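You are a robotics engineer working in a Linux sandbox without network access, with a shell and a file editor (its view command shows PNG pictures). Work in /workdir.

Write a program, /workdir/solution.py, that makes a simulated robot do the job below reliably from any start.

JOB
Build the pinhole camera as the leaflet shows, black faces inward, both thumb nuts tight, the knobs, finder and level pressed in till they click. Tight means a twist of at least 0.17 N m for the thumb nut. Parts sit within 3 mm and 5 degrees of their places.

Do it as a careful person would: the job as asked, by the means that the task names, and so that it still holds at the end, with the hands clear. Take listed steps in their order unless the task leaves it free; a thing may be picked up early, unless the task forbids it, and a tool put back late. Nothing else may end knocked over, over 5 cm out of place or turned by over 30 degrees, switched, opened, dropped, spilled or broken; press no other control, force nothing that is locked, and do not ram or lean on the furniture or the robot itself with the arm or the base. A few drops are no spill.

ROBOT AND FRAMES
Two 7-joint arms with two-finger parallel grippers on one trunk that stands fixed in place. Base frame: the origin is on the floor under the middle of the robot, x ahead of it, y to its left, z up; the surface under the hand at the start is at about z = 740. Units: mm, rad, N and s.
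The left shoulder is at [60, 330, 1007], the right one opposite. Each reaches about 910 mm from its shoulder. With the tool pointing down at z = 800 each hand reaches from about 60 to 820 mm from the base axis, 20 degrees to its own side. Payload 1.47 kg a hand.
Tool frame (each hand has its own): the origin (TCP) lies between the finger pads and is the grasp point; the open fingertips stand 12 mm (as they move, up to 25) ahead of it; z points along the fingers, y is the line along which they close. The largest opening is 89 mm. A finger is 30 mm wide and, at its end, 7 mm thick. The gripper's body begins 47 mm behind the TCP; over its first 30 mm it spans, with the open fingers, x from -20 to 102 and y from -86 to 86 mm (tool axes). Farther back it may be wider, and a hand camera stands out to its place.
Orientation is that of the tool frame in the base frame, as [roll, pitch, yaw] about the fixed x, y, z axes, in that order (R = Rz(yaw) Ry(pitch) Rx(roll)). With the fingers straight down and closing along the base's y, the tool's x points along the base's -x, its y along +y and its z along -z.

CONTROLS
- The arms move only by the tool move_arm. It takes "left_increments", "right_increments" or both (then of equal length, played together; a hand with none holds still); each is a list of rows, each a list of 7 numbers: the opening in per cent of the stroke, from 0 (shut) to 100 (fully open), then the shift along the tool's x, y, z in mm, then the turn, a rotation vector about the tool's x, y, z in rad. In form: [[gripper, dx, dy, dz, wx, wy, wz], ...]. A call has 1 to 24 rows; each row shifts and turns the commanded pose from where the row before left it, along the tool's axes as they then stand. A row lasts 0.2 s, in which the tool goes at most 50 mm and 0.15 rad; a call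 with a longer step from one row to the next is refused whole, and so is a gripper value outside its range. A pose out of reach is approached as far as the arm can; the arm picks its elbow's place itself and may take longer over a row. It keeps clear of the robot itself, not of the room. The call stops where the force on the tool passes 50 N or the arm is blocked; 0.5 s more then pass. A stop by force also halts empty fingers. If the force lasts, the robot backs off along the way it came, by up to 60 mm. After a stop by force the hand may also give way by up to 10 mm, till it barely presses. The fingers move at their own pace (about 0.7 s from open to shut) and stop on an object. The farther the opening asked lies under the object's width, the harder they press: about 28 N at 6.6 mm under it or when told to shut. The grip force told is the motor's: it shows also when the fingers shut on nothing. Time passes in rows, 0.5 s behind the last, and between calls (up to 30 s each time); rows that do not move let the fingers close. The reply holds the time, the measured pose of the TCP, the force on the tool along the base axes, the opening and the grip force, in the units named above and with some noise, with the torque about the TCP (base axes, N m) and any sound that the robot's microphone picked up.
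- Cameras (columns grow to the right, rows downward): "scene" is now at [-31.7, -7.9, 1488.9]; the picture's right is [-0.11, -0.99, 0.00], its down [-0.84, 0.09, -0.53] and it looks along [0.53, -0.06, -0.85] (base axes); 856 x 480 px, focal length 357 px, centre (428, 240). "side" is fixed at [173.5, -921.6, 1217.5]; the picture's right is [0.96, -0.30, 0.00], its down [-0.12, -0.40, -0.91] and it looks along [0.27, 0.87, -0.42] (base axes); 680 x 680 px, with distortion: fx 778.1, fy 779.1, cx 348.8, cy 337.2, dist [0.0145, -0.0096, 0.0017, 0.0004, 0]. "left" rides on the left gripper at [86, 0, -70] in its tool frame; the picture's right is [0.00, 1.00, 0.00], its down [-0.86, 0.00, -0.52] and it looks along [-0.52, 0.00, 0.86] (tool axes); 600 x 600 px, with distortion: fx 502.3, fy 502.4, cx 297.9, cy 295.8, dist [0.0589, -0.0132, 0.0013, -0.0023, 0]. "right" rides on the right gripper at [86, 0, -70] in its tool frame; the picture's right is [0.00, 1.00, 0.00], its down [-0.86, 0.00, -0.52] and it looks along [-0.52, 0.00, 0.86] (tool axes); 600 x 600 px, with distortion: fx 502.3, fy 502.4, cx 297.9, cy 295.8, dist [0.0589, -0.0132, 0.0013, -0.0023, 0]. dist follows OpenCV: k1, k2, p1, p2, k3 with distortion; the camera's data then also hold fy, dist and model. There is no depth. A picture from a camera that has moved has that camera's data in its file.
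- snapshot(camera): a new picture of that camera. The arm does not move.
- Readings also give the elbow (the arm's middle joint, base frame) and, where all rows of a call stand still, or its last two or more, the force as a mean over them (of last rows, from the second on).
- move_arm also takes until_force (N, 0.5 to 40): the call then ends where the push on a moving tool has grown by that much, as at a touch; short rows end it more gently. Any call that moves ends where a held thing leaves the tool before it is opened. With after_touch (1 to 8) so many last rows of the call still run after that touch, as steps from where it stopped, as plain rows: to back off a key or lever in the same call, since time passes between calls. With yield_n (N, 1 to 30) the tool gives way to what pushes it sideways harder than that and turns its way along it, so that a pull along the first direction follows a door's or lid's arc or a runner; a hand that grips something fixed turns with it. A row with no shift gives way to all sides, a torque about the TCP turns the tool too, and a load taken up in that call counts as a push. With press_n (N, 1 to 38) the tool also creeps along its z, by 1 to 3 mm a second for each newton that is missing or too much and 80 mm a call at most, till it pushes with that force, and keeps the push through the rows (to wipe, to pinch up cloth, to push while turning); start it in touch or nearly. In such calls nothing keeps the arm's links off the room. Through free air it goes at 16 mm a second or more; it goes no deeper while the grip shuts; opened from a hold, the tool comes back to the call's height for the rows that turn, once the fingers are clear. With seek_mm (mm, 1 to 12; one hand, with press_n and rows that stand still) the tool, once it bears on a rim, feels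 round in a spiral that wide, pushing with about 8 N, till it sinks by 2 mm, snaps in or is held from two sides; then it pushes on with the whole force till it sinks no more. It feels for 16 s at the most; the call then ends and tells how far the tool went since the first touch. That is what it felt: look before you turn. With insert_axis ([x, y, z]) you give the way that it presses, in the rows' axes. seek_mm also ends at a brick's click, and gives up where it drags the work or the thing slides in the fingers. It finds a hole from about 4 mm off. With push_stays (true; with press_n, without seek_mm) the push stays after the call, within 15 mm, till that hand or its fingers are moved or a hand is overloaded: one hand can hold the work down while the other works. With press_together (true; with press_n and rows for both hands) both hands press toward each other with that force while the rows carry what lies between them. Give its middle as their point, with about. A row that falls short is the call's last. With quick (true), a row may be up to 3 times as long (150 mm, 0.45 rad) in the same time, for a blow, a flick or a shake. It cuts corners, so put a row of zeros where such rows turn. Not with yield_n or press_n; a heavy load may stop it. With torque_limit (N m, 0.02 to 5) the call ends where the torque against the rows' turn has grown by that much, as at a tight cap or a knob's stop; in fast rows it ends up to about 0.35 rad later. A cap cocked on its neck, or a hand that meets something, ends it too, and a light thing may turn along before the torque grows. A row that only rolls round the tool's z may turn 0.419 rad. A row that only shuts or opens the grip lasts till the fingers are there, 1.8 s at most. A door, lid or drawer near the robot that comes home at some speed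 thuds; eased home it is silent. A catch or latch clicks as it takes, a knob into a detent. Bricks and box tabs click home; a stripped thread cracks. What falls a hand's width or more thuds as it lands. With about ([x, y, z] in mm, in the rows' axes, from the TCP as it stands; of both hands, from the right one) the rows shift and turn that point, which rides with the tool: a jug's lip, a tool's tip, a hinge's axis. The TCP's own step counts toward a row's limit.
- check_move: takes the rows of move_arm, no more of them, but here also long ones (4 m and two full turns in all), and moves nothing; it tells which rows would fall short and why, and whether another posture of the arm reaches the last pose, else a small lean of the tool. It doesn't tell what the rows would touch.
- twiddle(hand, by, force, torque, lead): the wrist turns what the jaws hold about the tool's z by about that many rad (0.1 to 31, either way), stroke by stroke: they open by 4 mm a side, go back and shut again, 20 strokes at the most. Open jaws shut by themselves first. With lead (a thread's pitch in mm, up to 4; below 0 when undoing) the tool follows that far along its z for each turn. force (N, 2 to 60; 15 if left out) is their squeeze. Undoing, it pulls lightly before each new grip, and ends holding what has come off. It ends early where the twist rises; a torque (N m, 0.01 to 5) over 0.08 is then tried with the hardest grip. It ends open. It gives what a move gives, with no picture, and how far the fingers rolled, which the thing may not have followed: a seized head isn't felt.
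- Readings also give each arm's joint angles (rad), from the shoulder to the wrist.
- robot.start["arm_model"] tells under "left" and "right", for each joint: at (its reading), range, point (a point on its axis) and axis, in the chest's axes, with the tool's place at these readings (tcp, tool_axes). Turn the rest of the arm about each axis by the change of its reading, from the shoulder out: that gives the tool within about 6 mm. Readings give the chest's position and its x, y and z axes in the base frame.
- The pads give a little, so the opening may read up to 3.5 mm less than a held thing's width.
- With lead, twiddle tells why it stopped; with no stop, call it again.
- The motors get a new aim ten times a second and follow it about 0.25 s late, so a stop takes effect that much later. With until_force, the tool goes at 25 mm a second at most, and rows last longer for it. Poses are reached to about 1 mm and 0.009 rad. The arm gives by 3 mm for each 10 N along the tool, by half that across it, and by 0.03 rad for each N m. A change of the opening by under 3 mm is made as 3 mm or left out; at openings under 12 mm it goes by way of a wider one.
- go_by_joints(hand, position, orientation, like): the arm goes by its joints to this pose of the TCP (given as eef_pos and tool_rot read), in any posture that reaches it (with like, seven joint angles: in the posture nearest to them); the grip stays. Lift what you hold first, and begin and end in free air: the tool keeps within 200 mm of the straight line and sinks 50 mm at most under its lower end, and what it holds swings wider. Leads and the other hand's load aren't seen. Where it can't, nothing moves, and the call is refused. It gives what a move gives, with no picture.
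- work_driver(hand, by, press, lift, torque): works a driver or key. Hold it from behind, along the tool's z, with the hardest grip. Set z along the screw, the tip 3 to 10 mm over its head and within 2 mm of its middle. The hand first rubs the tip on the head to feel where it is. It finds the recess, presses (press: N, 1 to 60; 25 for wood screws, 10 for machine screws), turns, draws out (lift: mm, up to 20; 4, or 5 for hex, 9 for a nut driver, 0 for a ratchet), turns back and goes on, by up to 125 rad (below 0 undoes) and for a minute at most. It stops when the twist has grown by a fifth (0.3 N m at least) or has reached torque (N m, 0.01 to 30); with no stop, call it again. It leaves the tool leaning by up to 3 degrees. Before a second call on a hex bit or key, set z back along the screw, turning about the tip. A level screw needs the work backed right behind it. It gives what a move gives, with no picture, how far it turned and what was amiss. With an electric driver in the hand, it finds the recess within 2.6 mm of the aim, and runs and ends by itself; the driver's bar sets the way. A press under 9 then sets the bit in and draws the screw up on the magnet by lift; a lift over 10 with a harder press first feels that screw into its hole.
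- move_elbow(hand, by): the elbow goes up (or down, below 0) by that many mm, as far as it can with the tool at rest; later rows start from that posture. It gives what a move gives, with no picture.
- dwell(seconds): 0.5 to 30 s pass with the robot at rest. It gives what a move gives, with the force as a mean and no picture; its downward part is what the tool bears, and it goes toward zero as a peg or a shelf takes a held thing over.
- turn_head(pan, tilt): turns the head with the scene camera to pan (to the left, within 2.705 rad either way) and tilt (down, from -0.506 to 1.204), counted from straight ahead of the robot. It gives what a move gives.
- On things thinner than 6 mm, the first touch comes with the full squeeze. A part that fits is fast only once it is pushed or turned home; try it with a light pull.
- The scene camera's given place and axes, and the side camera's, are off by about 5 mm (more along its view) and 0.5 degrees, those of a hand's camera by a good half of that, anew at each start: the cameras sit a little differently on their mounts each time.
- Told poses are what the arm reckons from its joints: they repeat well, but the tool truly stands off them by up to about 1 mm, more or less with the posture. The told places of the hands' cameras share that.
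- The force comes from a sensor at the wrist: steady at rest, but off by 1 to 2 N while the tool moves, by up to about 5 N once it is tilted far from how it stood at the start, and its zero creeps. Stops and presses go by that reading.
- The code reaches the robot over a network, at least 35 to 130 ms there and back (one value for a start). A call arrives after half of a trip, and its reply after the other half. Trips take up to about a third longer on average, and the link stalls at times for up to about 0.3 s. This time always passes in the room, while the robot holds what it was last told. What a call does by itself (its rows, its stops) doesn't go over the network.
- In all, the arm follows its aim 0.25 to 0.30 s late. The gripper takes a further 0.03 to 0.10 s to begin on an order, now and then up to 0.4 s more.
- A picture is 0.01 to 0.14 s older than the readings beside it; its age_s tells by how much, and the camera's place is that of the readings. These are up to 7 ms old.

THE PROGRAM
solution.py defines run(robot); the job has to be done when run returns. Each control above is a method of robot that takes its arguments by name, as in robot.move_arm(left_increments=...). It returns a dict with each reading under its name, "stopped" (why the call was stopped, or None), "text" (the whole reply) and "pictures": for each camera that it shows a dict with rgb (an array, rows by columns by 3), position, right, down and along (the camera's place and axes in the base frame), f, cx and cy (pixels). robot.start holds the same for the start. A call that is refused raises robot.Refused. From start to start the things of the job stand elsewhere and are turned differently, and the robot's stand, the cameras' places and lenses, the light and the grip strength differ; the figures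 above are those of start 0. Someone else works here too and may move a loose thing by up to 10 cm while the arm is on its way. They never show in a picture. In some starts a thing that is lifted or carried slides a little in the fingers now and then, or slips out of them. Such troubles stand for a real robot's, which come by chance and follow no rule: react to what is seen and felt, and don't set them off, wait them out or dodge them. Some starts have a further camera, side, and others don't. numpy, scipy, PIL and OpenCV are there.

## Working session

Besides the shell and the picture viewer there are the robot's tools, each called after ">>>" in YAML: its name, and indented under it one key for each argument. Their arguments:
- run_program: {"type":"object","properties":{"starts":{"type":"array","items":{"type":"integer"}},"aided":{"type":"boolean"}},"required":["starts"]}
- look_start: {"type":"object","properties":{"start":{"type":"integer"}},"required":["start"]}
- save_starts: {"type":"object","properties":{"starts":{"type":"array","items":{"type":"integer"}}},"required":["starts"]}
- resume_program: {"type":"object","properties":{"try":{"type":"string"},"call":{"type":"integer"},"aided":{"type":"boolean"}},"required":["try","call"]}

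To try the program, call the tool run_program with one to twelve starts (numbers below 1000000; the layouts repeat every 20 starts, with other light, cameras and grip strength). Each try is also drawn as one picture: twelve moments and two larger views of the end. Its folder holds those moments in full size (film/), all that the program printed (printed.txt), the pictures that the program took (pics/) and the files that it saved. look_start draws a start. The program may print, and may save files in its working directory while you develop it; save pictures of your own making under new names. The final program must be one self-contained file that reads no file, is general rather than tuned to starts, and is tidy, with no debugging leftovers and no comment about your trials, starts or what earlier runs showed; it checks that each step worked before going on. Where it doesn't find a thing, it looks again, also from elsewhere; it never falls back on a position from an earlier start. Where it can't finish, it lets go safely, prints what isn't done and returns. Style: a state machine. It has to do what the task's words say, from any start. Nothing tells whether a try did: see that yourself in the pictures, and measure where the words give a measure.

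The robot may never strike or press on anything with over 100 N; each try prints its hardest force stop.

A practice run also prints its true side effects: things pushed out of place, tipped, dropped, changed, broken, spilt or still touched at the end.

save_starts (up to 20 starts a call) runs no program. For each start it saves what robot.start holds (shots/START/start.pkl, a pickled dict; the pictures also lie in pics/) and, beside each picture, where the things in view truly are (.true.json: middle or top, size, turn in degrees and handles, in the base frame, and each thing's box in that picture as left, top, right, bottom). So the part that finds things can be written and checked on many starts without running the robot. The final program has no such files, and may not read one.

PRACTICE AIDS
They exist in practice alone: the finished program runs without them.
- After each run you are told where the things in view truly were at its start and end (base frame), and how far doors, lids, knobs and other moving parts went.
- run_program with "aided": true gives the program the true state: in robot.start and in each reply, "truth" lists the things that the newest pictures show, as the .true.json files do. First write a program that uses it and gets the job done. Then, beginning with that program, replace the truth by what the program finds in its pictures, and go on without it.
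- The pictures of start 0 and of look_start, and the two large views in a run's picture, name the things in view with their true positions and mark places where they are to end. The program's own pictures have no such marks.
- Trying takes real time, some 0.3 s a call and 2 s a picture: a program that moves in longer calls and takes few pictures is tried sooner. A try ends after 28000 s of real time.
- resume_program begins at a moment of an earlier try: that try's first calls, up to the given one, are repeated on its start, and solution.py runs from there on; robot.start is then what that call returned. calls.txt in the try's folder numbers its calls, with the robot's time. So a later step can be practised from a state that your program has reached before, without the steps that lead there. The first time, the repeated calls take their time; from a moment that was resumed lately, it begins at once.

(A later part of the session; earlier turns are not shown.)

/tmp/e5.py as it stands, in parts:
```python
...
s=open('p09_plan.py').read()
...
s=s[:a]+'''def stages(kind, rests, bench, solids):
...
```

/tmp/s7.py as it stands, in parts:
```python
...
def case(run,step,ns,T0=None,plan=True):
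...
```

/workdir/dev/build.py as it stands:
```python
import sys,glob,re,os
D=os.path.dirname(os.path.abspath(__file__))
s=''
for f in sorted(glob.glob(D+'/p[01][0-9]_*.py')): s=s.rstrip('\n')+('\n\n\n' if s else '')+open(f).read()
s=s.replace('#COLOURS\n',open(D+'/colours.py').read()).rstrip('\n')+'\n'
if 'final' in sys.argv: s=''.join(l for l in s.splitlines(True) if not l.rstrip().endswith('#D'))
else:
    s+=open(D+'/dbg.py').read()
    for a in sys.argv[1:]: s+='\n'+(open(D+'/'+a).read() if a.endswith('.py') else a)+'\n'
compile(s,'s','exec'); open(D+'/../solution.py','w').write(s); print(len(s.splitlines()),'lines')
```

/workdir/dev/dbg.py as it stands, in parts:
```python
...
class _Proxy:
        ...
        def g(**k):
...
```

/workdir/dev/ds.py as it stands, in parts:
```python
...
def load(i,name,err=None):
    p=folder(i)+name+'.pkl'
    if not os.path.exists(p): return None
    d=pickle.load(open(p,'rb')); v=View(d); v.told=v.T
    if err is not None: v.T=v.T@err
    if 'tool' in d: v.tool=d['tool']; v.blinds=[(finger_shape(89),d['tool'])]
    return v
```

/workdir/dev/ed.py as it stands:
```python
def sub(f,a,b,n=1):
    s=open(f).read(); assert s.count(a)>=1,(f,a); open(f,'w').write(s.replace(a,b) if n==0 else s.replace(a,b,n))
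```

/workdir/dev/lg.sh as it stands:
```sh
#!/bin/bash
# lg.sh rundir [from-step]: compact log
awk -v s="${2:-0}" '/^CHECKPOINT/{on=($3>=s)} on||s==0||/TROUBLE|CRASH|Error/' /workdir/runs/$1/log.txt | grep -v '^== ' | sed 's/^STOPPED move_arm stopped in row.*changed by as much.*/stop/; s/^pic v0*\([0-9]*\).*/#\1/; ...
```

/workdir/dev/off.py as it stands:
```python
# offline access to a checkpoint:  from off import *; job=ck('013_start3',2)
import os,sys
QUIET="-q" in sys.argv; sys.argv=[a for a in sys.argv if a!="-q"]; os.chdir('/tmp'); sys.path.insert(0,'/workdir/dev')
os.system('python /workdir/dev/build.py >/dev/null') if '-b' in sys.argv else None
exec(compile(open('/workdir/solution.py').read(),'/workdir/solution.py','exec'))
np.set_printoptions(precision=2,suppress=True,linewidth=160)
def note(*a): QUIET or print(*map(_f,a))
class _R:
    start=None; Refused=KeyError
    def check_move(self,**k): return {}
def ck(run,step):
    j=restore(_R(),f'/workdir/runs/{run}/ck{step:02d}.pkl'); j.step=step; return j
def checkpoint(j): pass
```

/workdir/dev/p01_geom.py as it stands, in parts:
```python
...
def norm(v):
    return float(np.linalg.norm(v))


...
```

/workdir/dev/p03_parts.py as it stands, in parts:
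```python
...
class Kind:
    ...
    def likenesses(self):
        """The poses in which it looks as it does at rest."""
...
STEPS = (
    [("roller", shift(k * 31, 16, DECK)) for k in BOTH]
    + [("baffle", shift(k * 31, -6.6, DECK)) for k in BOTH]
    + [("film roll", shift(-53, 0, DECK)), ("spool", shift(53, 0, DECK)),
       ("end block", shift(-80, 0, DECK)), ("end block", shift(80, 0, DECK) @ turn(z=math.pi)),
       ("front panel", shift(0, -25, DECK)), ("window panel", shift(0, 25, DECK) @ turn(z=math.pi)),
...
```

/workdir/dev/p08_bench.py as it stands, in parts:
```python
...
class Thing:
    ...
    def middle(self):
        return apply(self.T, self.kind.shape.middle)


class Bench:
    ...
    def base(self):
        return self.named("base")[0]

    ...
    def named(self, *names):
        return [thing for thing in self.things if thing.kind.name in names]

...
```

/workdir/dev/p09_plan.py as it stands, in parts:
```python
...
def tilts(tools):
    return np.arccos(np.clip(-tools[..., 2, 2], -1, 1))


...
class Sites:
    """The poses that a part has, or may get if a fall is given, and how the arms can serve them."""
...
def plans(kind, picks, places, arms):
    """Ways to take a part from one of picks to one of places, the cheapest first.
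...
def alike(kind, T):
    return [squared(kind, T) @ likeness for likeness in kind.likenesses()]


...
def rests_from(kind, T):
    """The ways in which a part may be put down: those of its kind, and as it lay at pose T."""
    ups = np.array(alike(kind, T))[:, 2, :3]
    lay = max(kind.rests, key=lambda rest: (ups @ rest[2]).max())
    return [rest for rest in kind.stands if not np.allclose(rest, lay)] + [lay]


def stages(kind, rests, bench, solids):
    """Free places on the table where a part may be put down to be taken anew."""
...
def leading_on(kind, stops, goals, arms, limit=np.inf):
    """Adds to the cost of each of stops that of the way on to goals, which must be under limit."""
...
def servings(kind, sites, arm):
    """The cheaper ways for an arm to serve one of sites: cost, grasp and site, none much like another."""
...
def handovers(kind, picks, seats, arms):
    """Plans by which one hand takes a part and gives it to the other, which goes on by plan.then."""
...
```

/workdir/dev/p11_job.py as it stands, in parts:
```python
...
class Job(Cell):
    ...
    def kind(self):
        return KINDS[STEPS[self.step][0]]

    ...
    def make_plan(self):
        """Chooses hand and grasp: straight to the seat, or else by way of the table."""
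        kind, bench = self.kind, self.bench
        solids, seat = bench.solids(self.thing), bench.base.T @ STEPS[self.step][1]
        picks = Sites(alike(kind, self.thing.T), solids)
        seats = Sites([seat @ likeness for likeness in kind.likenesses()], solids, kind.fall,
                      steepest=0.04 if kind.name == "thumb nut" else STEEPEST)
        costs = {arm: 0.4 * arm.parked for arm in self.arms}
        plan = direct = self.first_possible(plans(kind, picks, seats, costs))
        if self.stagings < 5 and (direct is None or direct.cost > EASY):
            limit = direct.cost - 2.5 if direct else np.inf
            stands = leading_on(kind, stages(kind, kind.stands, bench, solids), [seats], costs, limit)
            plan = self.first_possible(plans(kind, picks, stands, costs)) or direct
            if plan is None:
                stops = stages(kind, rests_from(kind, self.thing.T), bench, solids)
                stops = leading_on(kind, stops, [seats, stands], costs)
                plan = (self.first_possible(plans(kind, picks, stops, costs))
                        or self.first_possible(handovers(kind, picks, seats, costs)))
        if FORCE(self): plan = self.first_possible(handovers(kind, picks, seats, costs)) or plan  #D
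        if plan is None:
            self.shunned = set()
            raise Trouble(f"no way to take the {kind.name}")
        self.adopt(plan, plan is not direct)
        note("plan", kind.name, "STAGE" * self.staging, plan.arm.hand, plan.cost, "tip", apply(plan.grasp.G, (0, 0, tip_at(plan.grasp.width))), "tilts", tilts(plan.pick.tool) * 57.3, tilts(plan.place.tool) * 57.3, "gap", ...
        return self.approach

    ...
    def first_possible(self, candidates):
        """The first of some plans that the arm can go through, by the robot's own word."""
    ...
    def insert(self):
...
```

```bash
cd /workdir/dev; export OMP_NUM_THREADS=1; cat > /tmp/t1.py <<'E'
import sys; sys.path.insert(0,'/tmp')
from s7 import *
for r in ('024_start48','024_start49'):
    j=ck(r,0); print([(t.T[:3,3],t.T[:3,:3]) for t in j.bench.named('front panel')])
    n=int(sorted(glob.glob(f'/workdir/runs/{r}/v*inspect*'))[-1].split('/v')[-1][:3]); j=case(r,8,(n,)); print(j.thing.T)
E
timeout 500 python /tmp/t1.py
```

```text
[(array([612.61, 403.22, 749.13]), array([[-0.43,  0.  ,  0.9 ],
       [ 0.9 ,  0.  ,  0.43],
       [-0.  ,  1.  , -0.  ]]))]
===== 024_start48 8
told apart (2.72 0.17)
found [643.66 417.67 748.97] [ 0.  1. -0.] 1.614618434269011 0.8038036461358197
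plan front panel STAGE left 13.22 tip [0.0 6.3 46.3] tilts 14.97 78.30 gap 53.80 early 0.00
place [434.69  16.66 943.49] [-0.5   0.41  0.76]
t 6.132056474685669
[[ -0.42   0.     0.91 612.09]
 [  0.91  -0.     0.42 402.89]
 [  0.     1.    -0.   748.99]
 [  0.     0.     0.     1.  ]]
[(array([593.65, 225.2 , 749.22]), array([[ 0.25,  0.  ,  0.97],
       [ 0.97,  0.  , -0.25],
       [-0.  ,  1.  , -0.  ]]))]
===== 024_start49 8
told apart (0.21 -1.33)
found [626.31 216.29 749.01] [-0.    1.    0.01] 1.5795222982054113 0.7520523394365144
TROUBLE no way to take the front panel
t 5.865402936935425
[[  0.26  -0.     0.97 592.62]
 [  0.97   0.    -0.26 225.21]
 [ -0.     1.     0.01 748.82]
 [  0.     0.     0.     1.  ]]
```

```bash
cd /workdir/dev; export OMP_NUM_THREADS=1; cat > /tmp/t2.py <<'E'
import sys; sys.path.insert(0,'/tmp')
from s7 import *
for r in ('024_start48','024_start49'):
    j=ck(r,8); j.within_reach=lambda p:True; b=j.bench; kind=j.kind; th=b.named(kind.name)[0]
    print(r,th.T[:3,3],th.T[2,:3],[ (t.kind.name,t.middle.round()) for t in b.things if norm(t.middle-th.middle)<200], [(s.hi[0],T[:3,3]) for s,T in b.clutter])
    solids, seat = b.solids(th), b.base.T @ STEPS[8][1]
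    picks = Sites(alike(kind, th.T), solids)
    costs={a:0 for a in j.arms}
    for a in j.arms:
        sv=servings(kind,picks,a); print(a.hand,len(sv),[(round(c,1),g.family[0],round(g.family[1]*57.3),round(tilts(s.tool)*57.3)) for c,g,s in sv[:12]])
    seats = Sites([seat @ l for l in kind.likenesses()], solids, kind.fall)
    st=stages(kind, kind.stands, b, solids); print(len(st.poses))
    print('plain',[(round(p.cost,1),round(tilts(p.pick.tool)*57.3),round(tilts(p.place.tool)*57.3)) for p in itertools.islice(plans(kind,picks,st,costs),5)])
    st=leading_on(kind,st,[seats],costs); print(np.isfinite(st.costs).sum(), st.costs.min())
    print('lead',[(round(p.cost,1),round(tilts(p.pick.tool)*57.3),round(tilts(p.place.tool)*57.3)) for p in itertools.islice(plans(kind,picks,st,costs),5)])
E
timeout 500 python /tmp/t2.py; diff <(sed -n '/^def grasps/,/^def tilts/p' old4/p09_plan.py) <(sed -n '/^def finger_poses/,/^def tilts/p' p09_plan.py) | head -60
```

```text
024_start48 [612.61 403.22 749.13] [-0.  1. -0.] [('window panel', array([472., 358., 779.])), ('front panel', array([644., 418., 749.]))] [(np.float64(57.27168655395508), array([772., 472., 740.])), (np.float64(38.00040054321289), array([ 750., -100.,  740.])), (np.float64(44.94480895996094), array([ 810., -412.,  740.]))]
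left 6 [(np.float64(5.0), 0, -105, 15), (np.float64(5.1), 0, -105, 15), (np.float64(8.6), 0, -120, 30), (np.float64(8.8), 0, -120, 30), (np.float64(11.9), 0, -135, 45), (np.float64(12.1), 0, -135, 45)]
right 0 []
36
plain []
36 1.5041633928738483
lead []
024_start49 [593.65 225.2  749.22] [-0.  1. -0.] [('window panel', array([497., 280., 779.])), ('shutter', array([512., 136., 792.])), ('front panel', array([627., 216., 749.]))] [(np.float64(60.0), array([ 810., -248.,  740.])), (np.float64(47.55461120605469), array([821.14, 326.3 , 740.  ])), (np.float64(43.900184631347656), array([ 867.78, -563.19,  740.  ]))]
left 11 [(np.float64(4.8), 0, -75, 15), (np.float64(5.0), 0, -105, 15), (np.float64(5.2), 0, -105, 15), (np.float64(5.6), 0, -90, 0), (np.float64(5.6), 0, -105, 15), (np.float64(5.8), 0, -105, 15), (np.float64(6.6), 0, -75, 15), (np.float64(6.8), 0, -90, 0), (np.float64(8.2), 0, -120, 30), (np.float64(8.4), 0, -120, 30), (np.float64(13.8), 0, -135, 45)]
right 1 [(np.float64(7.9), 0, -135, 45)]
36
plain []
36 1.5470706766233375
lead []
0a1,17
> def finger_poses(kind, jaw):
>     """The tool's poses for a jaw, with their angles: at some depths past each of its aims, and as
>     deep as the table allows under a part that lies on it."""
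>     y, u, up = jaw.frame[:3, 1], jaw.frame[:3, 0], jaw.frame[:3, 2]
>     points, radii = hand_balls(round(jaw.width))
>     floors = [(-rest[2] * (k, k, 1), kind.shape.lowest(rest)) for rest in kind.rests if abs(rest[2] @ y) < 0.1
>               for k in (BOTH if kind.spin != 1 else (1,))]
>     for (a, height), angle in grid(jaw.aims, np.radians(range(-165 if kind.spin == 1 else 0, 181, 15))):
>         z = math.sin(angle) * u - math.cos(angle) * up
>         G = pose(apply(jaw.frame, (a, 0, height)) - tip_at(jaw.width) * z, np.column_stack([cross(y, z), y, z]))
>         deepest = [(far - 1.2 - (apply(G, points) @ down + radii).max()) / (z @ down)
>                    for down, far in floors if z @ down > 0.45]
>         for depth in [depth for depth in deepest if depth < 21] + [2, 4, 6.5, 9, 12, 16, 21]:
>             yield G @ shift(z=depth), angle
> 
> 
> @functools.lru_cache(maxsize=None)
2c19,20
<     found, tried, itself = [], set(), Obstacles([(kind.shape, np.eye(4))])
---
>     """The ways to hold a part. A good one covers much of it, near its middle, and goes deep."""
>     found, itself = [], Obstacles([(kind.shape, np.eye(4))])
4,6c22,23
<         y, u = np.eye(3)[jaw.axis], np.eye(3)[1 - jaw.axis]
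<         faces = np.array([a * u + z * UP for u0, u1, z0, z1 in jaw.faces
<                           for a in np.arange(u0 + 0.5, u1) for z in np.arange(z0 + 0.5, z1)])
---
>         faces = apply(jaw.frame, [(a, 0, z) for u0, u1, z0, z1 in jaw.faces
>                                   for a in np.arange(u0 + 0.5, u1) for z in np.arange(z0 + 0.5, z1)])
8,16c25,27
<         reach, angles = tip_at(jaw.width), np.radians(range(-150 if kind.spin == 1 else 0, 151, 15))
<         for (a, height), angle, depth in itertools.product(jaw.aims, angles, (2, 4, 6.5, 9, 12, 16, 21)):
<             z = math.sin(angle) * u - math.cos(angle) * UP
<             G = pose(a * u + height * UP + (depth - reach) * z, np.column_stack([cross(y, z), y, z]))
<             cell = (jaw, angle, *np.round(G[:3, 3] / 1.5))
<             if cell in tried:
<                 continue
<             tried.add(cell)
<             local = apply(inv(G), faces)
---
>         reach, tried = tip_at(jaw.width), set()
>         for G, angle in finger_poses(kind, jaw):
>             cell, local = (angle, *np.round(G[:3, 3] / 1.5)), apply(inv(G), faces)
19c30,31
<             span = math.sqrt(held.var(0).sum()) if len(held) > 8 else 0.0
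---
>             span = math.sqrt(held.var(0).sum()) if len(held) > 8 and cell not in tried else 0.0
>             tried.add(cell)
21,25c33,36
<                 lever = norm(cross(kind.shape.middle - G[:3, 3], z))
<                 deep = reach - held[:, 2].min()
<                 cost = jaw.cost + 4 / min(span, 6) + 8 / deep + 0.02 * (lever + deep + max(deep - 20, 0))
<                 found += [Grasp(G @ turn(z=roll), jaw.width, cost, (jaw.axis, angle, roll))
<                           for roll in (0, math.pi)]
---
>                 lever, deep = norm(cross(kind.shape.middle - G[:3, 3], G[:3, 2])), reach - held[:, 2].min()
>                 cost = (jaw.cost + 4 / min(span, 6) + 8 / deep + 0.25 * np.clip(11 - deep, 0, 5)
>                         + 0.02 * (lever + deep + max(deep - 20, 0)))
>                 found += [Grasp(G @ turn(z=roll), jaw.width, cost, (jaw.axis, angle, roll)) for roll in (0, math.pi)]
```

```bash
cd /workdir/dev; export OMP_NUM_THREADS=1; cat > /tmp/t2.py <<'E'
import sys; sys.path.insert(0,'/tmp')
from s7 import *
for r in ('024_start49',):
    j=ck(r,8); j.within_reach=lambda p:True; b=j.bench; kind=j.kind; th=b.named(kind.name)[0]
    solids, seat = b.solids(th), b.base.T @ STEPS[8][1]
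    picks = Sites(alike(kind, th.T), solids)
    costs={a:0 for a in j.arms}
    seats = Sites([seat @ l for l in kind.likenesses()], solids, kind.fall)
    st=leading_on(kind,stages(kind, kind.stands, b, solids),[seats],costs)
    stops = stages(kind, rests_from(kind, th.T), b, solids); print(len(stops.poses))
    print('plain',[(round(p.cost,1),round(tilts(p.pick.tool)*57.3),round(tilts(p.place.tool)*57.3)) for p in itertools.islice(plans(kind,picks,stops,costs),5)])
    again=Sites(stops.poses,solids)
    print('onward',[(round(p.cost,1),round(tilts(p.pick.tool)*57.3),round(tilts(p.place.tool)*57.3), p.pick.part[2,2].round()) for p in itertools.islice(plans(kind,again,st,costs),15)])
    stops = leading_on(kind, stops, [seats, st], costs); print(stops.costs)
E
timeout 500 python /tmp/t2.py
```

```text
72
plain [(np.float64(5.0), 15, 15), (np.float64(5.2), 15, 15), (np.float64(5.3), 15, 15), (np.float64(5.4), 15, 15), (np.float64(5.6), 0, 0)]
onward [(np.float64(3.1), 0, 0, np.float64(1.0)), (np.float64(3.1), 0, 0, np.float64(1.0)), (np.float64(3.1), 0, 0, np.float64(1.0)), (np.float64(3.2), 0, 0, np.float64(1.0)), (np.float64(3.2), 0, 0, np.float64(1.0)), (np.float64(3.3), 0, 0, np.float64(1.0)), (np.float64(3.3), 0, 0, np.float64(1.0)), (np.float64(3.4), 0, 0, np.float64(1.0)), (np.float64(3.6), 15, 15, np.float64(1.0)), (np.float64(3.6), 15, 15, np.float64(1.0)), (np.float64(3.6), 15, 15, np.float64(1.0)), (np.float64(3.6), 15, 15, np.float64(1.0)), (np.float64(3.7), 15, 15, np.float64(1.0)), (np.float64(3.7), 15, 15, np.float64(1.0)), (np.float64(3.7), 15, 15, np.float64(1.0))]
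[1.69 1.63 1.68 1.73 1.78 1.83 1.7  1.65 1.9  1.84 1.79 1.74  inf  inf  inf  inf  inf  inf  inf  inf  inf  inf  inf  inf 1.69 1.6  1.55 1.56 1.61 1.67 1.72
 1.77 1.82 1.88 1.93 1.67  inf  inf  inf  inf  inf  inf  inf  inf  inf  inf  inf  inf 1.95 1.9  1.89 1.95 2.   2.05 1.97 1.92 2.16 2.11 2.05 2.    inf  inf
  inf  inf  inf  inf  inf  inf  inf  inf  inf  inf]
```

```bash
cd /workdir/dev; export OMP_NUM_THREADS=1; cat ed.py; python - <<'E'
from ed import sub
sub('p11_job.py','''            if plan is None:
                stops = stages(kind, rests_from(kind, self.thing.T), bench, solids)
                stops = leading_on(kind, stops, [seats, stands], costs)
                plan = (self.first_possible(plans(kind, picks, stops, costs))
                        or self.first_possible(handovers(kind, picks, seats, costs)))
''','''            for rest in rests_from(kind, self.thing.T)[::-1]:
                if plan is None:
                    stops = leading_on(kind, stages(kind, [rest], bench, solids), [seats, stands], costs)
                    plan = self.first_possible(plans(kind, picks, stops, costs))
            plan = plan or self.first_possible(handovers(kind, picks, seats, costs))
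''')
E
python build.py; (timeout 560 python /tmp/s8.py -q 024_start48 024_start49 024_start43 024_start44 > /tmp/o1.txt 2>&1 &  timeout 560 python /tmp/s8.py -q 024_start46 024_start47 024_start51 024_start52 > /tmp/o2.txt 2>&1; wait); cat /tmp/o1.txt /tmp/o2.txt
```

```text
def sub(f,a,b,n=1):
    s=open(f).read(); assert s.count(a)>=1,(f,a); open(f,'w').write(s.replace(a,b) if n==0 else s.replace(a,b,n))
2690 lines
024_start48 |roll r1.5/0-0 |roll r1.5/0-0 |baff l2.5/0-0 |baff l2.5/0-0 |film r1.8/0-0 |spoo r4.1/15-15e1 |end  r1.6/0-0 |end  r1.7/0-0 |fron Sl15.3/15-15 Sr9.6/45-45 r1.8/0-0 |wind l2.0/0-0 |pinh r4.7/0-0e16 |top  r3.0/0-0e8 |thum l2.9/0-0 |thum r2.5/0-0 |knob r9.6/30-60e4(7s) |knob r6.0/30-30e4(10s) |leve r3.4/0-0(7s) |find r6.4/30-60 |shut r2.7/0-0e2
024_start49 |roll r1.5/0-0 |roll r1.5/0-0 |baff r2.0/0-0 |baff r2.4/15-15 |film r5.7/30-30 |spoo r4.1/15-15e1 |end  r1.7/0-0 |end  Sr12.1/45-45(9s) r1.7/0-0 |fron Sl15.1/15-15 Sr9.6/45-45 r1.7/0-0 |wind l2.1/0-0 |pinh r5.0/15-15e16 |top  r3.1/0-0e8 |thum r2.8/0-0 |thum r2.9/0-0 |knob l8.5/60-30e4 |knob r4.7/30-30e4 |leve r3.0/0-0(6s) |find Sr13.0/30-60 r7.2/45-45e2 |shut r4.7/15-15
024_start43 |roll r1.5/0-0 |roll r1.5/0-0 |baff l2.5/0-0 |baff l2.5/0-0 |film r2.1/15-15 |spoo r4.2/15-15e1 |end  l2.5/15-15 |end  l2.1/0-0 |fron l2.1/0-0 |wind l2.2/0-0 |pinh l5.0/0-0e16 |top  r3.1/0-0e8 |thum r2.7/0-0 |thum r2.6/0-0 |knob r7.9/15-45e4(11s) |knob Sr11.2/0-0(13s) r8.4/60-30e4(8s) |leve l9.5/45-45(16s) |find r6.9/60-30 |shut l3.0/0-0e2
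024_start44 |roll r1.5/0-0 |roll r1.5/0-0 |baff r2.5/15-15 |baff l2.6/0-0 |film r1.7/0-0 |spoo r4.1/15-15e1 |end  r1.5/0-0 |end  r1.7/0-0 |fron Sl13.5/15-15 Sr9.7/45-45 r1.7/0-0 |wind l2.0/0-0 |pinh r4.6/0-0e16 |top  r3.1/0-0e8 |thum r2.6/0-0 |thum Sl7.4/19-30 r2.5/0-0 |knob r6.5/15-45e4(8s) |knob Sr10.8/0-0(12s) r8.3/60-30e4(6s) |leve r2.9/0-0(7s) |find Sl8.7/15-15(13s) l5.3/45-45 |shut l2.9/0-0e2
024_start46 |roll r1.5/0-0 |roll r1.5/0-0 |baff r2.2/0-0 |baff l2.4/0-0 |film r1.7/0-0 |spoo r4.3/15-15 |end  r1.8/0-0 |end  r1.8/0-0 |fron Sl11.5/30-60 l2.0/0-0 |wind l2.1/0-0 |pinh r4.5/0-0e16 |top  r3.1/0-0e8 |thum r2.9/0-0 |thum r2.7/0-0 |knob Sr11.0/0-0(11s) r8.4/60-30e4 |knob l5.2/45-15e2 |leve r3.1/0-0(8s) |find Sr12.4/30-30(7s) r6.5/60-30e2 |shut r2.5/0-0e2
024_start47 |roll r1.5/0-0 |roll r1.5/0-0 |baff l2.5/0-0 |baff l2.5/0-0 |film l2.1/0-0 |spoo r4.3/15-15e1 |end  r1.6/0-0 |end  l2.2/0-0 |fron Sr9.8/45-45 r1.8/0-0 |wind l2.2/0-0 |pinh l4.9/0-0e16 |top  r3.0/0-0e8 |thum l2.9/0-0 |thum l2.9/0-0 |knob r9.1/30-60e4(7s) |knob Sr16.6/30-60(9s) r8.5/30-60e4(7s) |leve r3.2/0-0(6s) |find Sr9.2/0-0(12s) r4.7/45-45 |shut l2.9/0-0e2
024_start51 |roll r1.5/0-0 |roll r1.5/0-0 |baff l2.4/0-0 |baff l2.4/0-0 |film r1.7/0-0 |spoo r4.2/15-15 |end  l2.1/0-0 |end  r2.2/0-0 |fron Sr9.9/45-45 r1.7/0-0 |wind l2.1/0-0 |pinh l5.0/0-0e16 |top  r3.3/0-0e8 |thum r4.3/0-0 |thum r2.9/0-0 |knob Sr10.9/0-0(11s) r8.2/60-30e4 |knob Sr16.2/30-60(13s) r8.8/30-60e4(7s) |leve r2.9/0-0 |find r1.6/0-0 |shut l3.0/0-0e2
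024_start52 |roll r1.5/0-0 |roll r1.5/0-0 |baff l2.6/0-0 |baff l2.5/0-0 |film r1.9/0-0 |spoo r4.2/15-15e1 |end  r2.1/0-0 |end  r1.8/0-0 |fron Sl11.2/45-45 r1.7/0-0 |wind l2.1/0-0 |pinh l4.9/0-0e16 |top  r3.4/0-0e8 |thum r3.6/0-0 |thum r2.9/0-0 |knob r9.7/45-45e4(7s) |knob r9.9/30-60e4(8s) |leve r4.5/0-0(12s) |find Sr7.3/0-0(11s) r5.4/60-30 |shut l2.9/0-0e2
```

```bash
cd /workdir/dev; ./lg.sh 023_start5 18 160 | cut -c1-5000
```

```text
TROUBLE grip the part has slipped out of the fingers
CK step 18 shutter call 194|plan shutter  left 2.98 tip [0.0 0.0 87.0] tilts 0.00 0.00 gap 23.50 early 0.00|approach shutter moved [-1.8 0.6 -0.0] 0.79 zz 1.00 merit 1.29 0.91 0.66 0.05|#32|gap 7.90 7.50 [-0.3 0.4 0.4]|load [0.1 -0.5 -0.0] 0.00 0.80 16.77|loose [0.1 -0.5 -1.8] 3.69 0.79 20.08|#33|load [-0.2 0.6 0.0] -0.01 0.27 -0.43|load [0.2 0.6 0.0] -0.03 0.22 -0.27|#34|base [-0.2 -0.5 0.0] 0.01 0.64|host [0.5 0.8 0.0] -0.11 0.59|#35|load [0.2 0.5 0.0] 0.04 0.46 6.30|base [-0.2 -0.1 0.0] 0.14 0.55|host [0.3 0.0 -0.0] 0.11 0.32|#36|aligned [-0.3 0.3] [0.0 0.0 -0.3]|stop|lowered 66.18 [-0.2 0.6] [-0.6 0.5 1.2]|load [0.0 -0.2 0.0] 0.09 0.46 6.30|loose [0.7 -0.5 -2.3] 3.98 0.55 12.52|#37|load [-0.1 0.3 0.0] 0.08 0.41 4.83|load [0.0 0.3 0.0] -0.05 0.39 4.88|#38|base [0.3 0.2 0.0] -0.03 0.65|host [0.3 0.7 -0.0] 0.08 0.54|#39|retry 1 missed [-0.8 1.5] aim [0.0 0.0]|stop|lowered 66.36 [-0.3 0.2] [-0.3 0.4 0.8]|retry 2 missed [-0.3 0.2] aim [0.5 0.0]|stop|lowered 66.16 [-1.0 0.7] [-0.6 0.4 0.7]|retry 3 missed [-1.0 0.7] aim [0.5 0.0]|stop|lowered 66.16 [-0.7 -0.5] [-0.1 0.2 0.3]|retry 4 missed [-0.7 -0.5] aim [0.5 0.0]|stop|lowered 66.16 [0.1 -0.3] [-0.8 0.2 0.8]|load [-0.0 0.2 0.0] 0.08 0.42 5.29|loose [-0.5 0.2 0.4] 0.29 0.42 5.88|base [-0.1 0.1 0.0] 0.05 0.55|host [-0.1 -0.0 -0.0] 0.00 0.30|#40|retry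 5 missed [-0.5 -0.8] aim [0.5 0.0]|stop|lowered 66.15 [-0.2 -0.1] [-0.4 0.2 1.2]|retry 6 missed [-0.2 -0.1] aim [0.5 0.0]|stop|lowered 66.05 [0.1 -0.2] [-0.3 0.4 1.0]|retry 7 missed [0.1 -0.2] aim [0.8 0.2]|stop|lowered 66.15 [0.8 -0.5] [-0.6 0.6 1.1]|retry 8 missed [0.8 -0.5] aim [0.8 0.5]|stop|lowered 66.25 [0.0 0.1] [-0.5 0.8 0.7]|load [-0.0 -0.1 0.0] 0.02 0.47 7.49|loose [1.2 -0.2 -1.5] 1.17 0.52 9.83|#41|load [-0.0 0.0 0.0] 0.00 0.42 5.52|load [-0.1 0.0 0.0] 0.05 0.40 5.01|#42|base [0.0 -0.0 0.0] 0.00 0.56|host [0.4 0.3 -0.0] 0.23 0.49|#43|retry 9 missed [0.6 0.3] aim [-1.5 0.0]|stop|lowered 66.32 [-1.6 0.1] [-0.5 0.3 1.2]|retry 10 missed [-1.6 0.1] aim [1.5 0.0]|stop|lowered 66.12 [1.9 -0.0] [-0.4 0.6 0.8]|retry 11 missed [1.9 -0.0] aim [0.0 0.8]|stop|lowered 66.22 [0.8 0.4] [-0.6 0.5 0.8]|retry 12 missed [0.8 0.4] aim [0.0 1.0]|stop|lowered 66.22 [0.8 0.6] [-0.6 0.6 1.4]|TROUBLE unjam the shutter sticks 66.2 mm over its seat|stop|lowered 0.04 [-0.4 0.7] [-0.4 0.0 0.3]|base [-0.1 0.4 0.0] -0.18 0.62|seek shutter [618.6 92.3 743.7] 0.00 1.77 0.96 0.82|#44|leaning 0.67 0.86 (4.98 0.04)|inspect shutter moved [-0.7 0.9 -3.1] 2.57 zz 0.04 merit 1.81 0.95 0.86 -0.80|#45|TROUBLE make_plan no way to take the shutter|inspect shutter moved [0.2 -0.1 -0.0] 0.02 zz 0.04 merit 1.80 0.95 0.85 -0.79|#46|TROUBLE make_plan no way to take the shutter|inspect shutter moved [-0.3 -0.2 -0.0] 0.06 zz 0.04 merit 1.80 0.95 0.85 -0.79|#47|TROUBLE make_plan no way to take the shutter|inspect shutter moved [-0.1 0.1 0.0] 0.03 zz 0.04 merit 1.81 0.95 0.86 -0.79|#48|TROUBLE make_plan no way to take the shutter|inspect shutter moved [0.3 0.2 -0.0] 0.04 zz 0.04 merit 1.81 0.95 0.86 -0.78|#49|TROUBLE make_plan no way to take the shutter|inspect shutter moved [-0.1 -0.3 0.0] 0.04 zz 0.04 merit 1.80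 0.95 0.85 -0.79|#50|TROUBLE make_plan no way to take the shutter|
```

```bash
cd /workdir/dev; python build.py "RESUME='/workdir/runs/023_start5/ck18.pkl'"; python pv.py 023_start5 36 37 39 43; cat pv.py
```

```text
2692 lines
# usage: pv.py rundir n1 n2 ... [-s scale] [-raw]: overlay montage of saved views -> ../v/a.png
from lib0 import *
import sys,glob
def getv(run,n):
    p=glob.glob(f'{D}/../runs/{run}/v{int(n):03d}_*.pkl')[0]
    d,items=pickle.load(open(p,'rb')); v=View.__new__(View); v.__dict__.update(d); v.rgb=cv2.imdecode(d['rgb'],1)[...,::-1].copy()
    if d['gap']: v.blinds=[(finger_shape(round(d['gap'])),v.tool)]
    return v,[(Shape(*a),T) for a,T in items],os.path.basename(p)[:-4]
if __name__=='__main__':
    a=sys.argv[1:]; raw='-raw' in a; full='-full' in a; a=[x for x in a if x[0]!='-']; ims=[]; run=None
    for x in a:
        if 'start' in x: run=x; continue
        v,items,name=getv(run,x); sh,T=items[0]; c=apply(T,sh.middle); u=np.clip(v.project(c),60,540); r=int(max(60,min(300,1.35*sh.radius*502/norm(c-v.eye))))
        if full: u=np.array([300,300]); r=300
        x0,y0=[int(np.clip(q-r,0,600-2*r)) for q in u]; S=480 if len(a)<=7 else 360
        im=overlay(v,[] if raw else items,(x0,y0,x0+2*r,y0+2*r),S/(2*r)); cv2.putText(im,run[-7:]+' '+name,(2,12),0,.45,(255,255,0)); ims.append(im)
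    mont(ims,min(len(ims),3 if len(ims)<=6 else 4),'../v/a.png')
```

View /workdir/v/a.png

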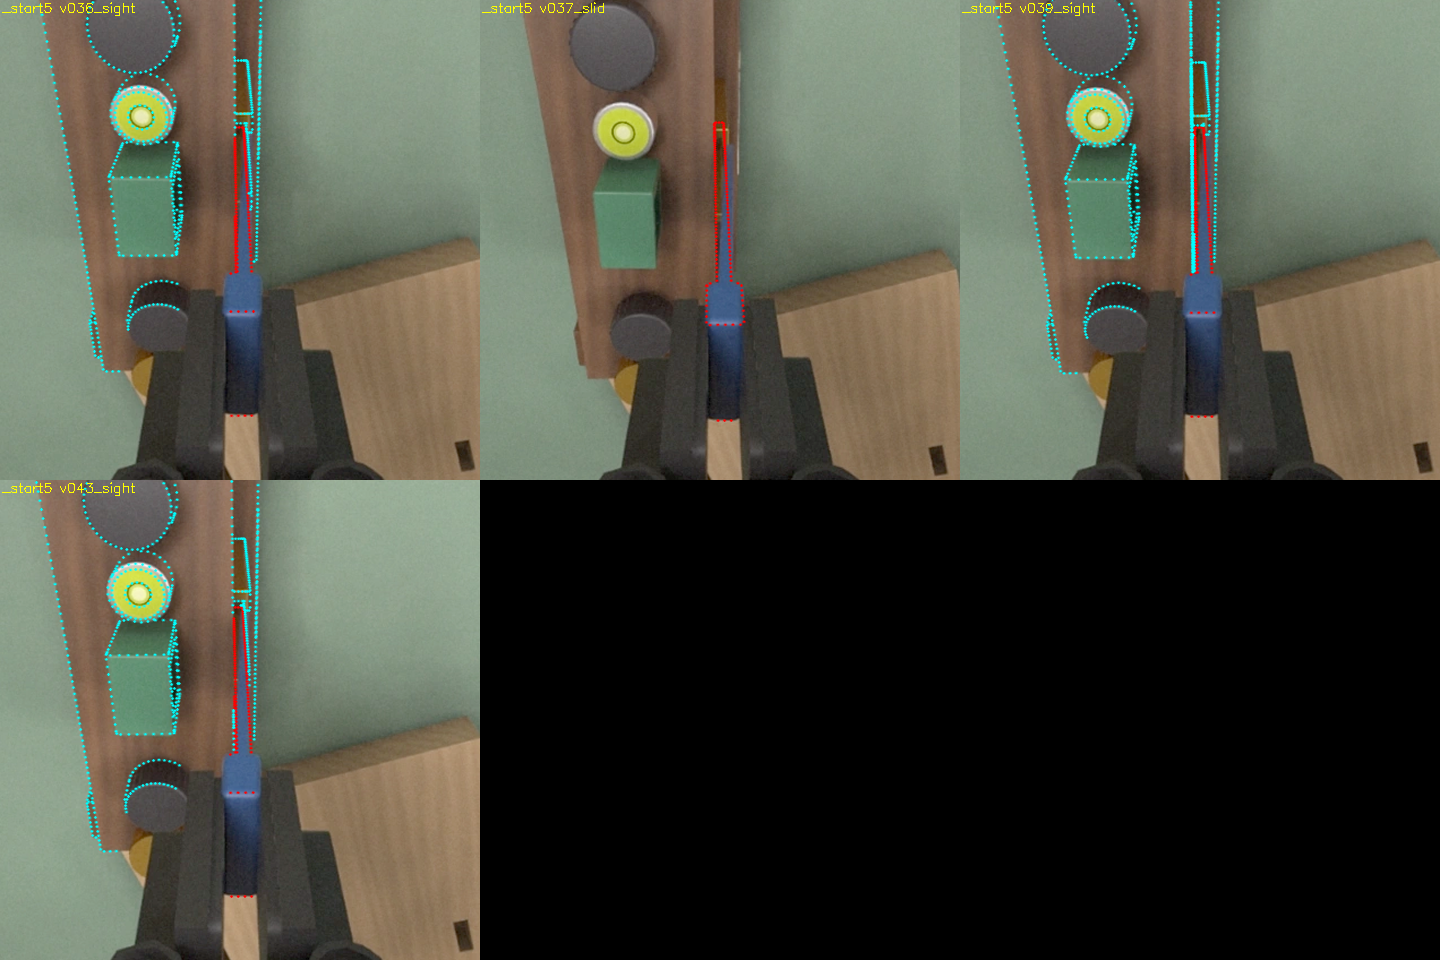

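>>> resume_program:
  try: "023_start5"
  call: 654

```text
start 5: the program ran to its end; ended at 1238 s after 34 calls; force stops 0; side effects: none; picture: runs/025_start5/film.png
truly, at the start (base frame, mm): camera base middle [426.0, 107.0, 790.0], turned -100.0 degrees; end block middle [597.0, 249.0, 775.0], turned 34.0 degrees; light baffle middle [292.0, 460.0, 778.0], turned 7.0 degrees; film roller middle [455.0, -175.0, 790.0], turned -89.0 degrees; end block middle [534.0, 119.0, 775.0], turned -97.0 degrees; light baffle middle [301.0, 381.0, 778.0], turned 7.0 degrees; film roller middle [457.0, -235.0, 790.0], turned -89.0 degrees; film roll middle [612.0, 73.0, 772.0], turned 7.0 degrees; empty spool middle [314.0, 272.0, 794.0], turned -83.0 degrees; front panel middle [377.0, 425.0, 779.0], turned -83.0 degrees; window panel middle [451.0, 434.0, 779.0], turned -83.0 degrees; pinhole plate middle [393.0, 281.0, 778.0], turned -83.0 degrees; sliding shutter middle [467.0, 290.0, 792.0], turned -83.0 degrees; top plate middle [597.0, -136.0, 772.0], turned -89.0 degrees; thumb nut middle [297.0, -149.0, 747.0], turned -148.0 degrees; thumb nut middle [319.0, -319.0, 747.0], turned 85.0 degrees
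truly, at the end (base frame, mm): camera base middle [426.0, 109.0, 790.0], turned -101.0 degrees; end block middle [411.0, 30.0, 789.0], turned -101.0 degrees; end block middle [442.0, 187.0, 789.0], turned 79.0 degrees; empty spool middle [416.0, 57.0, 786.0], turned -120.0 degrees; front panel middle [401.0, 113.0, 789.0], turned -101.0 degrees; sliding shutter middle [397.0, 114.0, 802.0], turned -101.0 degrees; top plate middle [426.0, 109.0, 828.0], turned -101.0 degrees; thumb nut middle [442.0, 187.0, 839.0], turned -158.0 degrees; thumb nut middle [411.0, 30.0, 839.0], turned 109.0 degrees; winding knob middle [436.0, 161.0, 832.0], turned -53.0 degrees; winding knob middle [330.0, -249.0, 755.0], turned 123.0 degrees; frame finder middle [426.0, 109.0, 842.0], turned 77.0 degrees; bubble level middle [420.0, 82.0, 835.0], turned 16.0 degrees; panel holder middle [377.0, 375.0, 751.0], turned -83.0 degrees
The camera is built.
```

View /workdir/runs/025_start5/film.png

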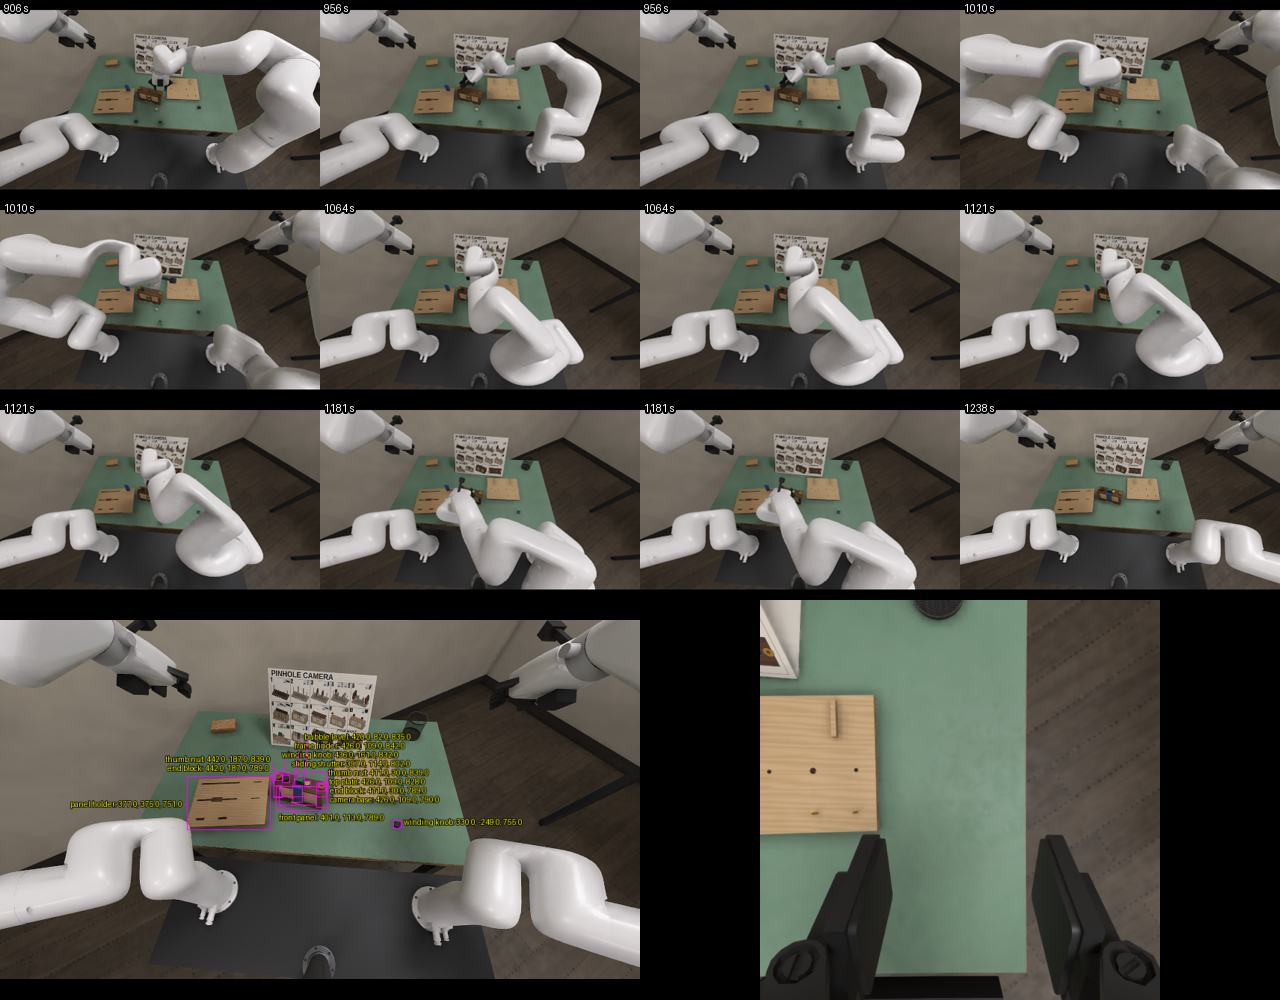

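```bash
cd /workdir/dev; ./lg.sh 025_start5 0 160 | cut -c1-3000; ls ../runs/025_start5 ../runs/025_start5/film; ./lg.sh 023_start5 0 110 | grep -E 'knob' | cut -c1-1500
```

```text
plan shutter  left 3.05 tip [0.0 0.0 84.0] tilts 0.00 0.00 gap 24 early 2.00|SHORT left (34.49 0.00) None [-1.4 1.1 1.7 2.3 -1.1 1.4 -0.5]|approach shutter moved [-1.9 0.9 -0.0] 1.56 zz 1.00 merit 1.19 0.90 0.55 0.04|#1|gap 7.90 8 [0.2 -0.1 0.0]|load [0.0 -0.2 0.0] [0.2 -0.1] 0.91 21.19|loose [-0.5 -0.2 0.2] [0.2 2.3] 0.90 23.24|lead 1.87 needs 2.77|base [-0.8 -2.1 0.0] 0.26 0.62 83.46|host [-0.1 0.7 0.0] 0.06 0.55|#2|load [0.1 0.0 0.0] [-0.2 -0.0] 0.88 19.77|base [0.0 -0.2 0.0] 0.10 0.58 74.51|host [0.3 0.7 -0.0] 0.12 0.55|#3|aligned [-0.2 0.3] [0.2 0.1 -0.0]|lowered 2.45 [0.1 -0.2] [-1.5 4.0 1.4]|base [0.3 -0.1 0.0] -0.14 0.55 84.32|base moved? [0.3 -0.1 0.0] (0.55 84.31)|verify [0.6 -0.0 -2.2] [0.0 0.3 0.2] 0.72 12.01|#4|
../runs/025_start5:
calls.txt
film
film.png
log.txt
pics
printed.txt
solution.py
v001_approach.pkl
v002_sight.pkl
v003_sight.pkl
v004_verify.pkl

../runs/025_start5/film:
00_906s.png
01_956s.png
02_956s.png
03_1010s.png
04_1010s.png
05_1064s.png
06_1064s.png
07_1121s.png
08_1121s.png
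09_1181s.png
10_1181s.png
11_1238s.png
leaning 0.58 0.59 (1.26 0.02)|told apart (13.64 -0.00)|inspect knob moved [15.1 4.5 2.6] 178.57 zz -0.00 merit 1.52 0.95 0.58 -0.82|#1|leaning 0.65 0.66 (0.12 0.01)|inspect knob moved [15.1 4.5 2.6] 178.76 zz -0.00 merit 1.58 0.93 0.65 -0.81|#2|plan knob  right 8.11 tip [3.6 0.0 9.8] tilts 30.09 60.00 gap 40.40 early 4.00|approach knob moved [-0.4 0.0 0.0] 2.46 zz -0.00 merit 1.63 0.94 0.69 -0.90|#3|gap 24.10 24.40 [-0.5 0.7 0.0]|load [0.2 -0.0 0.1] -0.10 0.75 16.75|loose [0.2 -0.1 0.3] -0.71 0.77 17.44|base [1.0 0.6 0.0] 0.25 0.53|base moved? [2.2 0.6 0.0] 0.67|host [-0.0 0.0 0.0] 0.01 0.72|#4|load [0.0 0.0 0.0] -0.09 0.76 17.07|base [0.1 0.1 0.0] -0.28 0.66|host [0.0 0.0 0.0] 0.16 0.65|#5|aligned [-0.5 -0.3] [-0.0 -0.3 0.2]|lowered 4.33 [-0.7 -0.3] [-0.5 0.3 0.6]|stop|touch 1.37|SOUND heard snap|pressed 0.07 [-8.2 -10.3 28.2]|base [-0.4 0.7 -0.0] 0.15 0.60|verify [0.2 0.3 0.8] [-0.1 0.1 -0.0] 0.71 14.87|#6
CK step 15 knob call 41|leaning 0.71 0.72 (1.99 0.05)|inspect knob moved [-0.7 -0.3 1.2] 5.25 zz -0.00 merit 1.67 0.96 0.71 -0.88|#7|plan knob  left 7.99 tip [3.8 0.0 11.5] tilts 30.01 60.00 gap 40.40 early 4.00|approach knob moved [-0.5 -1.0 0.0] 2.87 zz -0.00 merit 1.56 0.91 0.65 -0.84|#8|gap 24.10 24.40 [-1.7 0.0 0.2]|STOPPED move_arm stopped in row 7 (left hand): the held thing left the tool; the commanded pose is now the mea|TROUBLE grip the part has slipped out of the fingers|seek knob [423.7 -271.0 752.2] -0.00 1.66 0.96 0.69|#9|leaning 0.58 0.58 (0.96 0.04)|inspect knob moved [-0.8 0.0 -0.0] 0.63 zz -0.00 merit 1.54 0.96 0.58 -0.73|#10|leaning 0.63 0.63 (0.14 0.00)|inspect knob moved [-0.7 0.0 0.0] 0.46 zz -0.00 merit 1.54 0.91 0.63 -0.66|#11|plan knob  right 7.40 tip [3.6 0.0 9.8] tilts 30.02 60.00 gap 40.40 early 4.00|approach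 knob moved [-0.3 -0.6 -0.0] 2.31 zz -0.00 merit 1.56 0.88 0.68 -0.98|#12|gap 23.80 24.40 [-0.7 0.9 0.2]|load [-0.7 -0.2 -0.0] -0.00 0.28 -1.22|loose [2.6 -0.0 4.0] -5.48 0.85 18.46|#13|load [-0.0 -0.0 0.0] 0.00 0.32 0.06|load [0.0 0.0 -0.0] 0.01 0.79 17.11|#14|SLID|base [-0.6 0.2 0.0] 0.07 0.70|host [-0.1 0.0 -0.0] -0.14 0.93|#15|load [0.0 -0.0 -0.0] -0.00 0.79 15.92|base [-0.4 0.3 0.0] 0.64 0.62|host [0.2 0.0 0.0] -0.19 0.60|#16|aligned [0.0 0.3] [-0.1 0.3 -0.1]|lowered 4.20 [0.2 0.5] [-0.4 0.8 -0.2]|stop|touch 1.37|SOUND heard snap|pressed -0.03 [-11.4 -5.1 28.5]|base [1.4 -0.4 0.0] -0.55 0.60|verify [-0.0 -0.9 1.5] [0.2 0.0 0.0] 0.83 16.66|
```

```bash
cd /workdir/dev; cat > /tmp/t3.py <<'E'
import pickle,glob,json
import numpy as np
np.set_printoptions(precision=1,suppress=True)
for r,s in (('018_start5',14),('023_start5',15),('023_start5',16),('023_start5',18)):
    d=pickle.load(open(f'/workdir/runs/{r}/ck{s}.pkl','rb')); print(r,s,[(n,T[:3,3].round()) for n,T,_ in d['things'] if n in('knob','level','finder','thumb nut')])
for f in glob.glob('/workdir/shots/5/pics/*.true.json'):
    t=json.load(open(f)); t=t if isinstance(t,list) else t.get('things',t); print(f,[(x.get('name'),x.get('middle')) for x in t if 'knob' in x.get('name','')])
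E
python /tmp/t3.py; ls /workdir/shots; python pv.py 025_start5 4 -full -raw; python - <<'E'
import cv2
a=cv2.imread('/workdir/runs/025_start5/film/11_1238s.png'); print(a.shape)
h,w=a.shape[:2]; c=a[int(h*.3):int(h*.7),int(w*.3):int(w*.7)]; c=cv2.resize(c,None,fx=900/c.shape[1],fy=900/c.shape[1],interpolation=cv2.INTER_CUBIC)
b=cv2.imread('/workdir/v/a.png'); b=cv2.resize(b,(c.shape[0],c.shape[0])); cv2.imwrite('/workdir/v/a.png',cv2.hconcat([c,b]))
E
```

```text
018_start5 14 [('finder', array([217.,  19., 754.])), ('level', array([327.,  55., 745.])), ('knob', array([ 376., -256.,  751.])), ('knob', array([217., 184., 750.]))]
023_start5 15 [('finder', array([217.,  19., 754.])), ('level', array([327.,  55., 745.])), ('knob', array([ 376., -256.,  751.]))]
023_start5 16 [('finder', array([217.,  19., 754.])), ('level', array([327.,  55., 745.]))]
023_start5 18 []
/workdir/shots/5/pics/000_side.true.json []
/workdir/shots/5/pics/000_scene.true.json []
/workdir/shots/5/pics/000_right.true.json []
/workdir/shots/5/pics/000_left.true.json []
0
1
10
11
12
13
14
15
16
17
18
19
2
20
21
22
23
24
25
26
27
28
29
3
30
31
32
33
34
35
36
37
38
39
4
5
6
7
8
9
(400, 640, 3)
```

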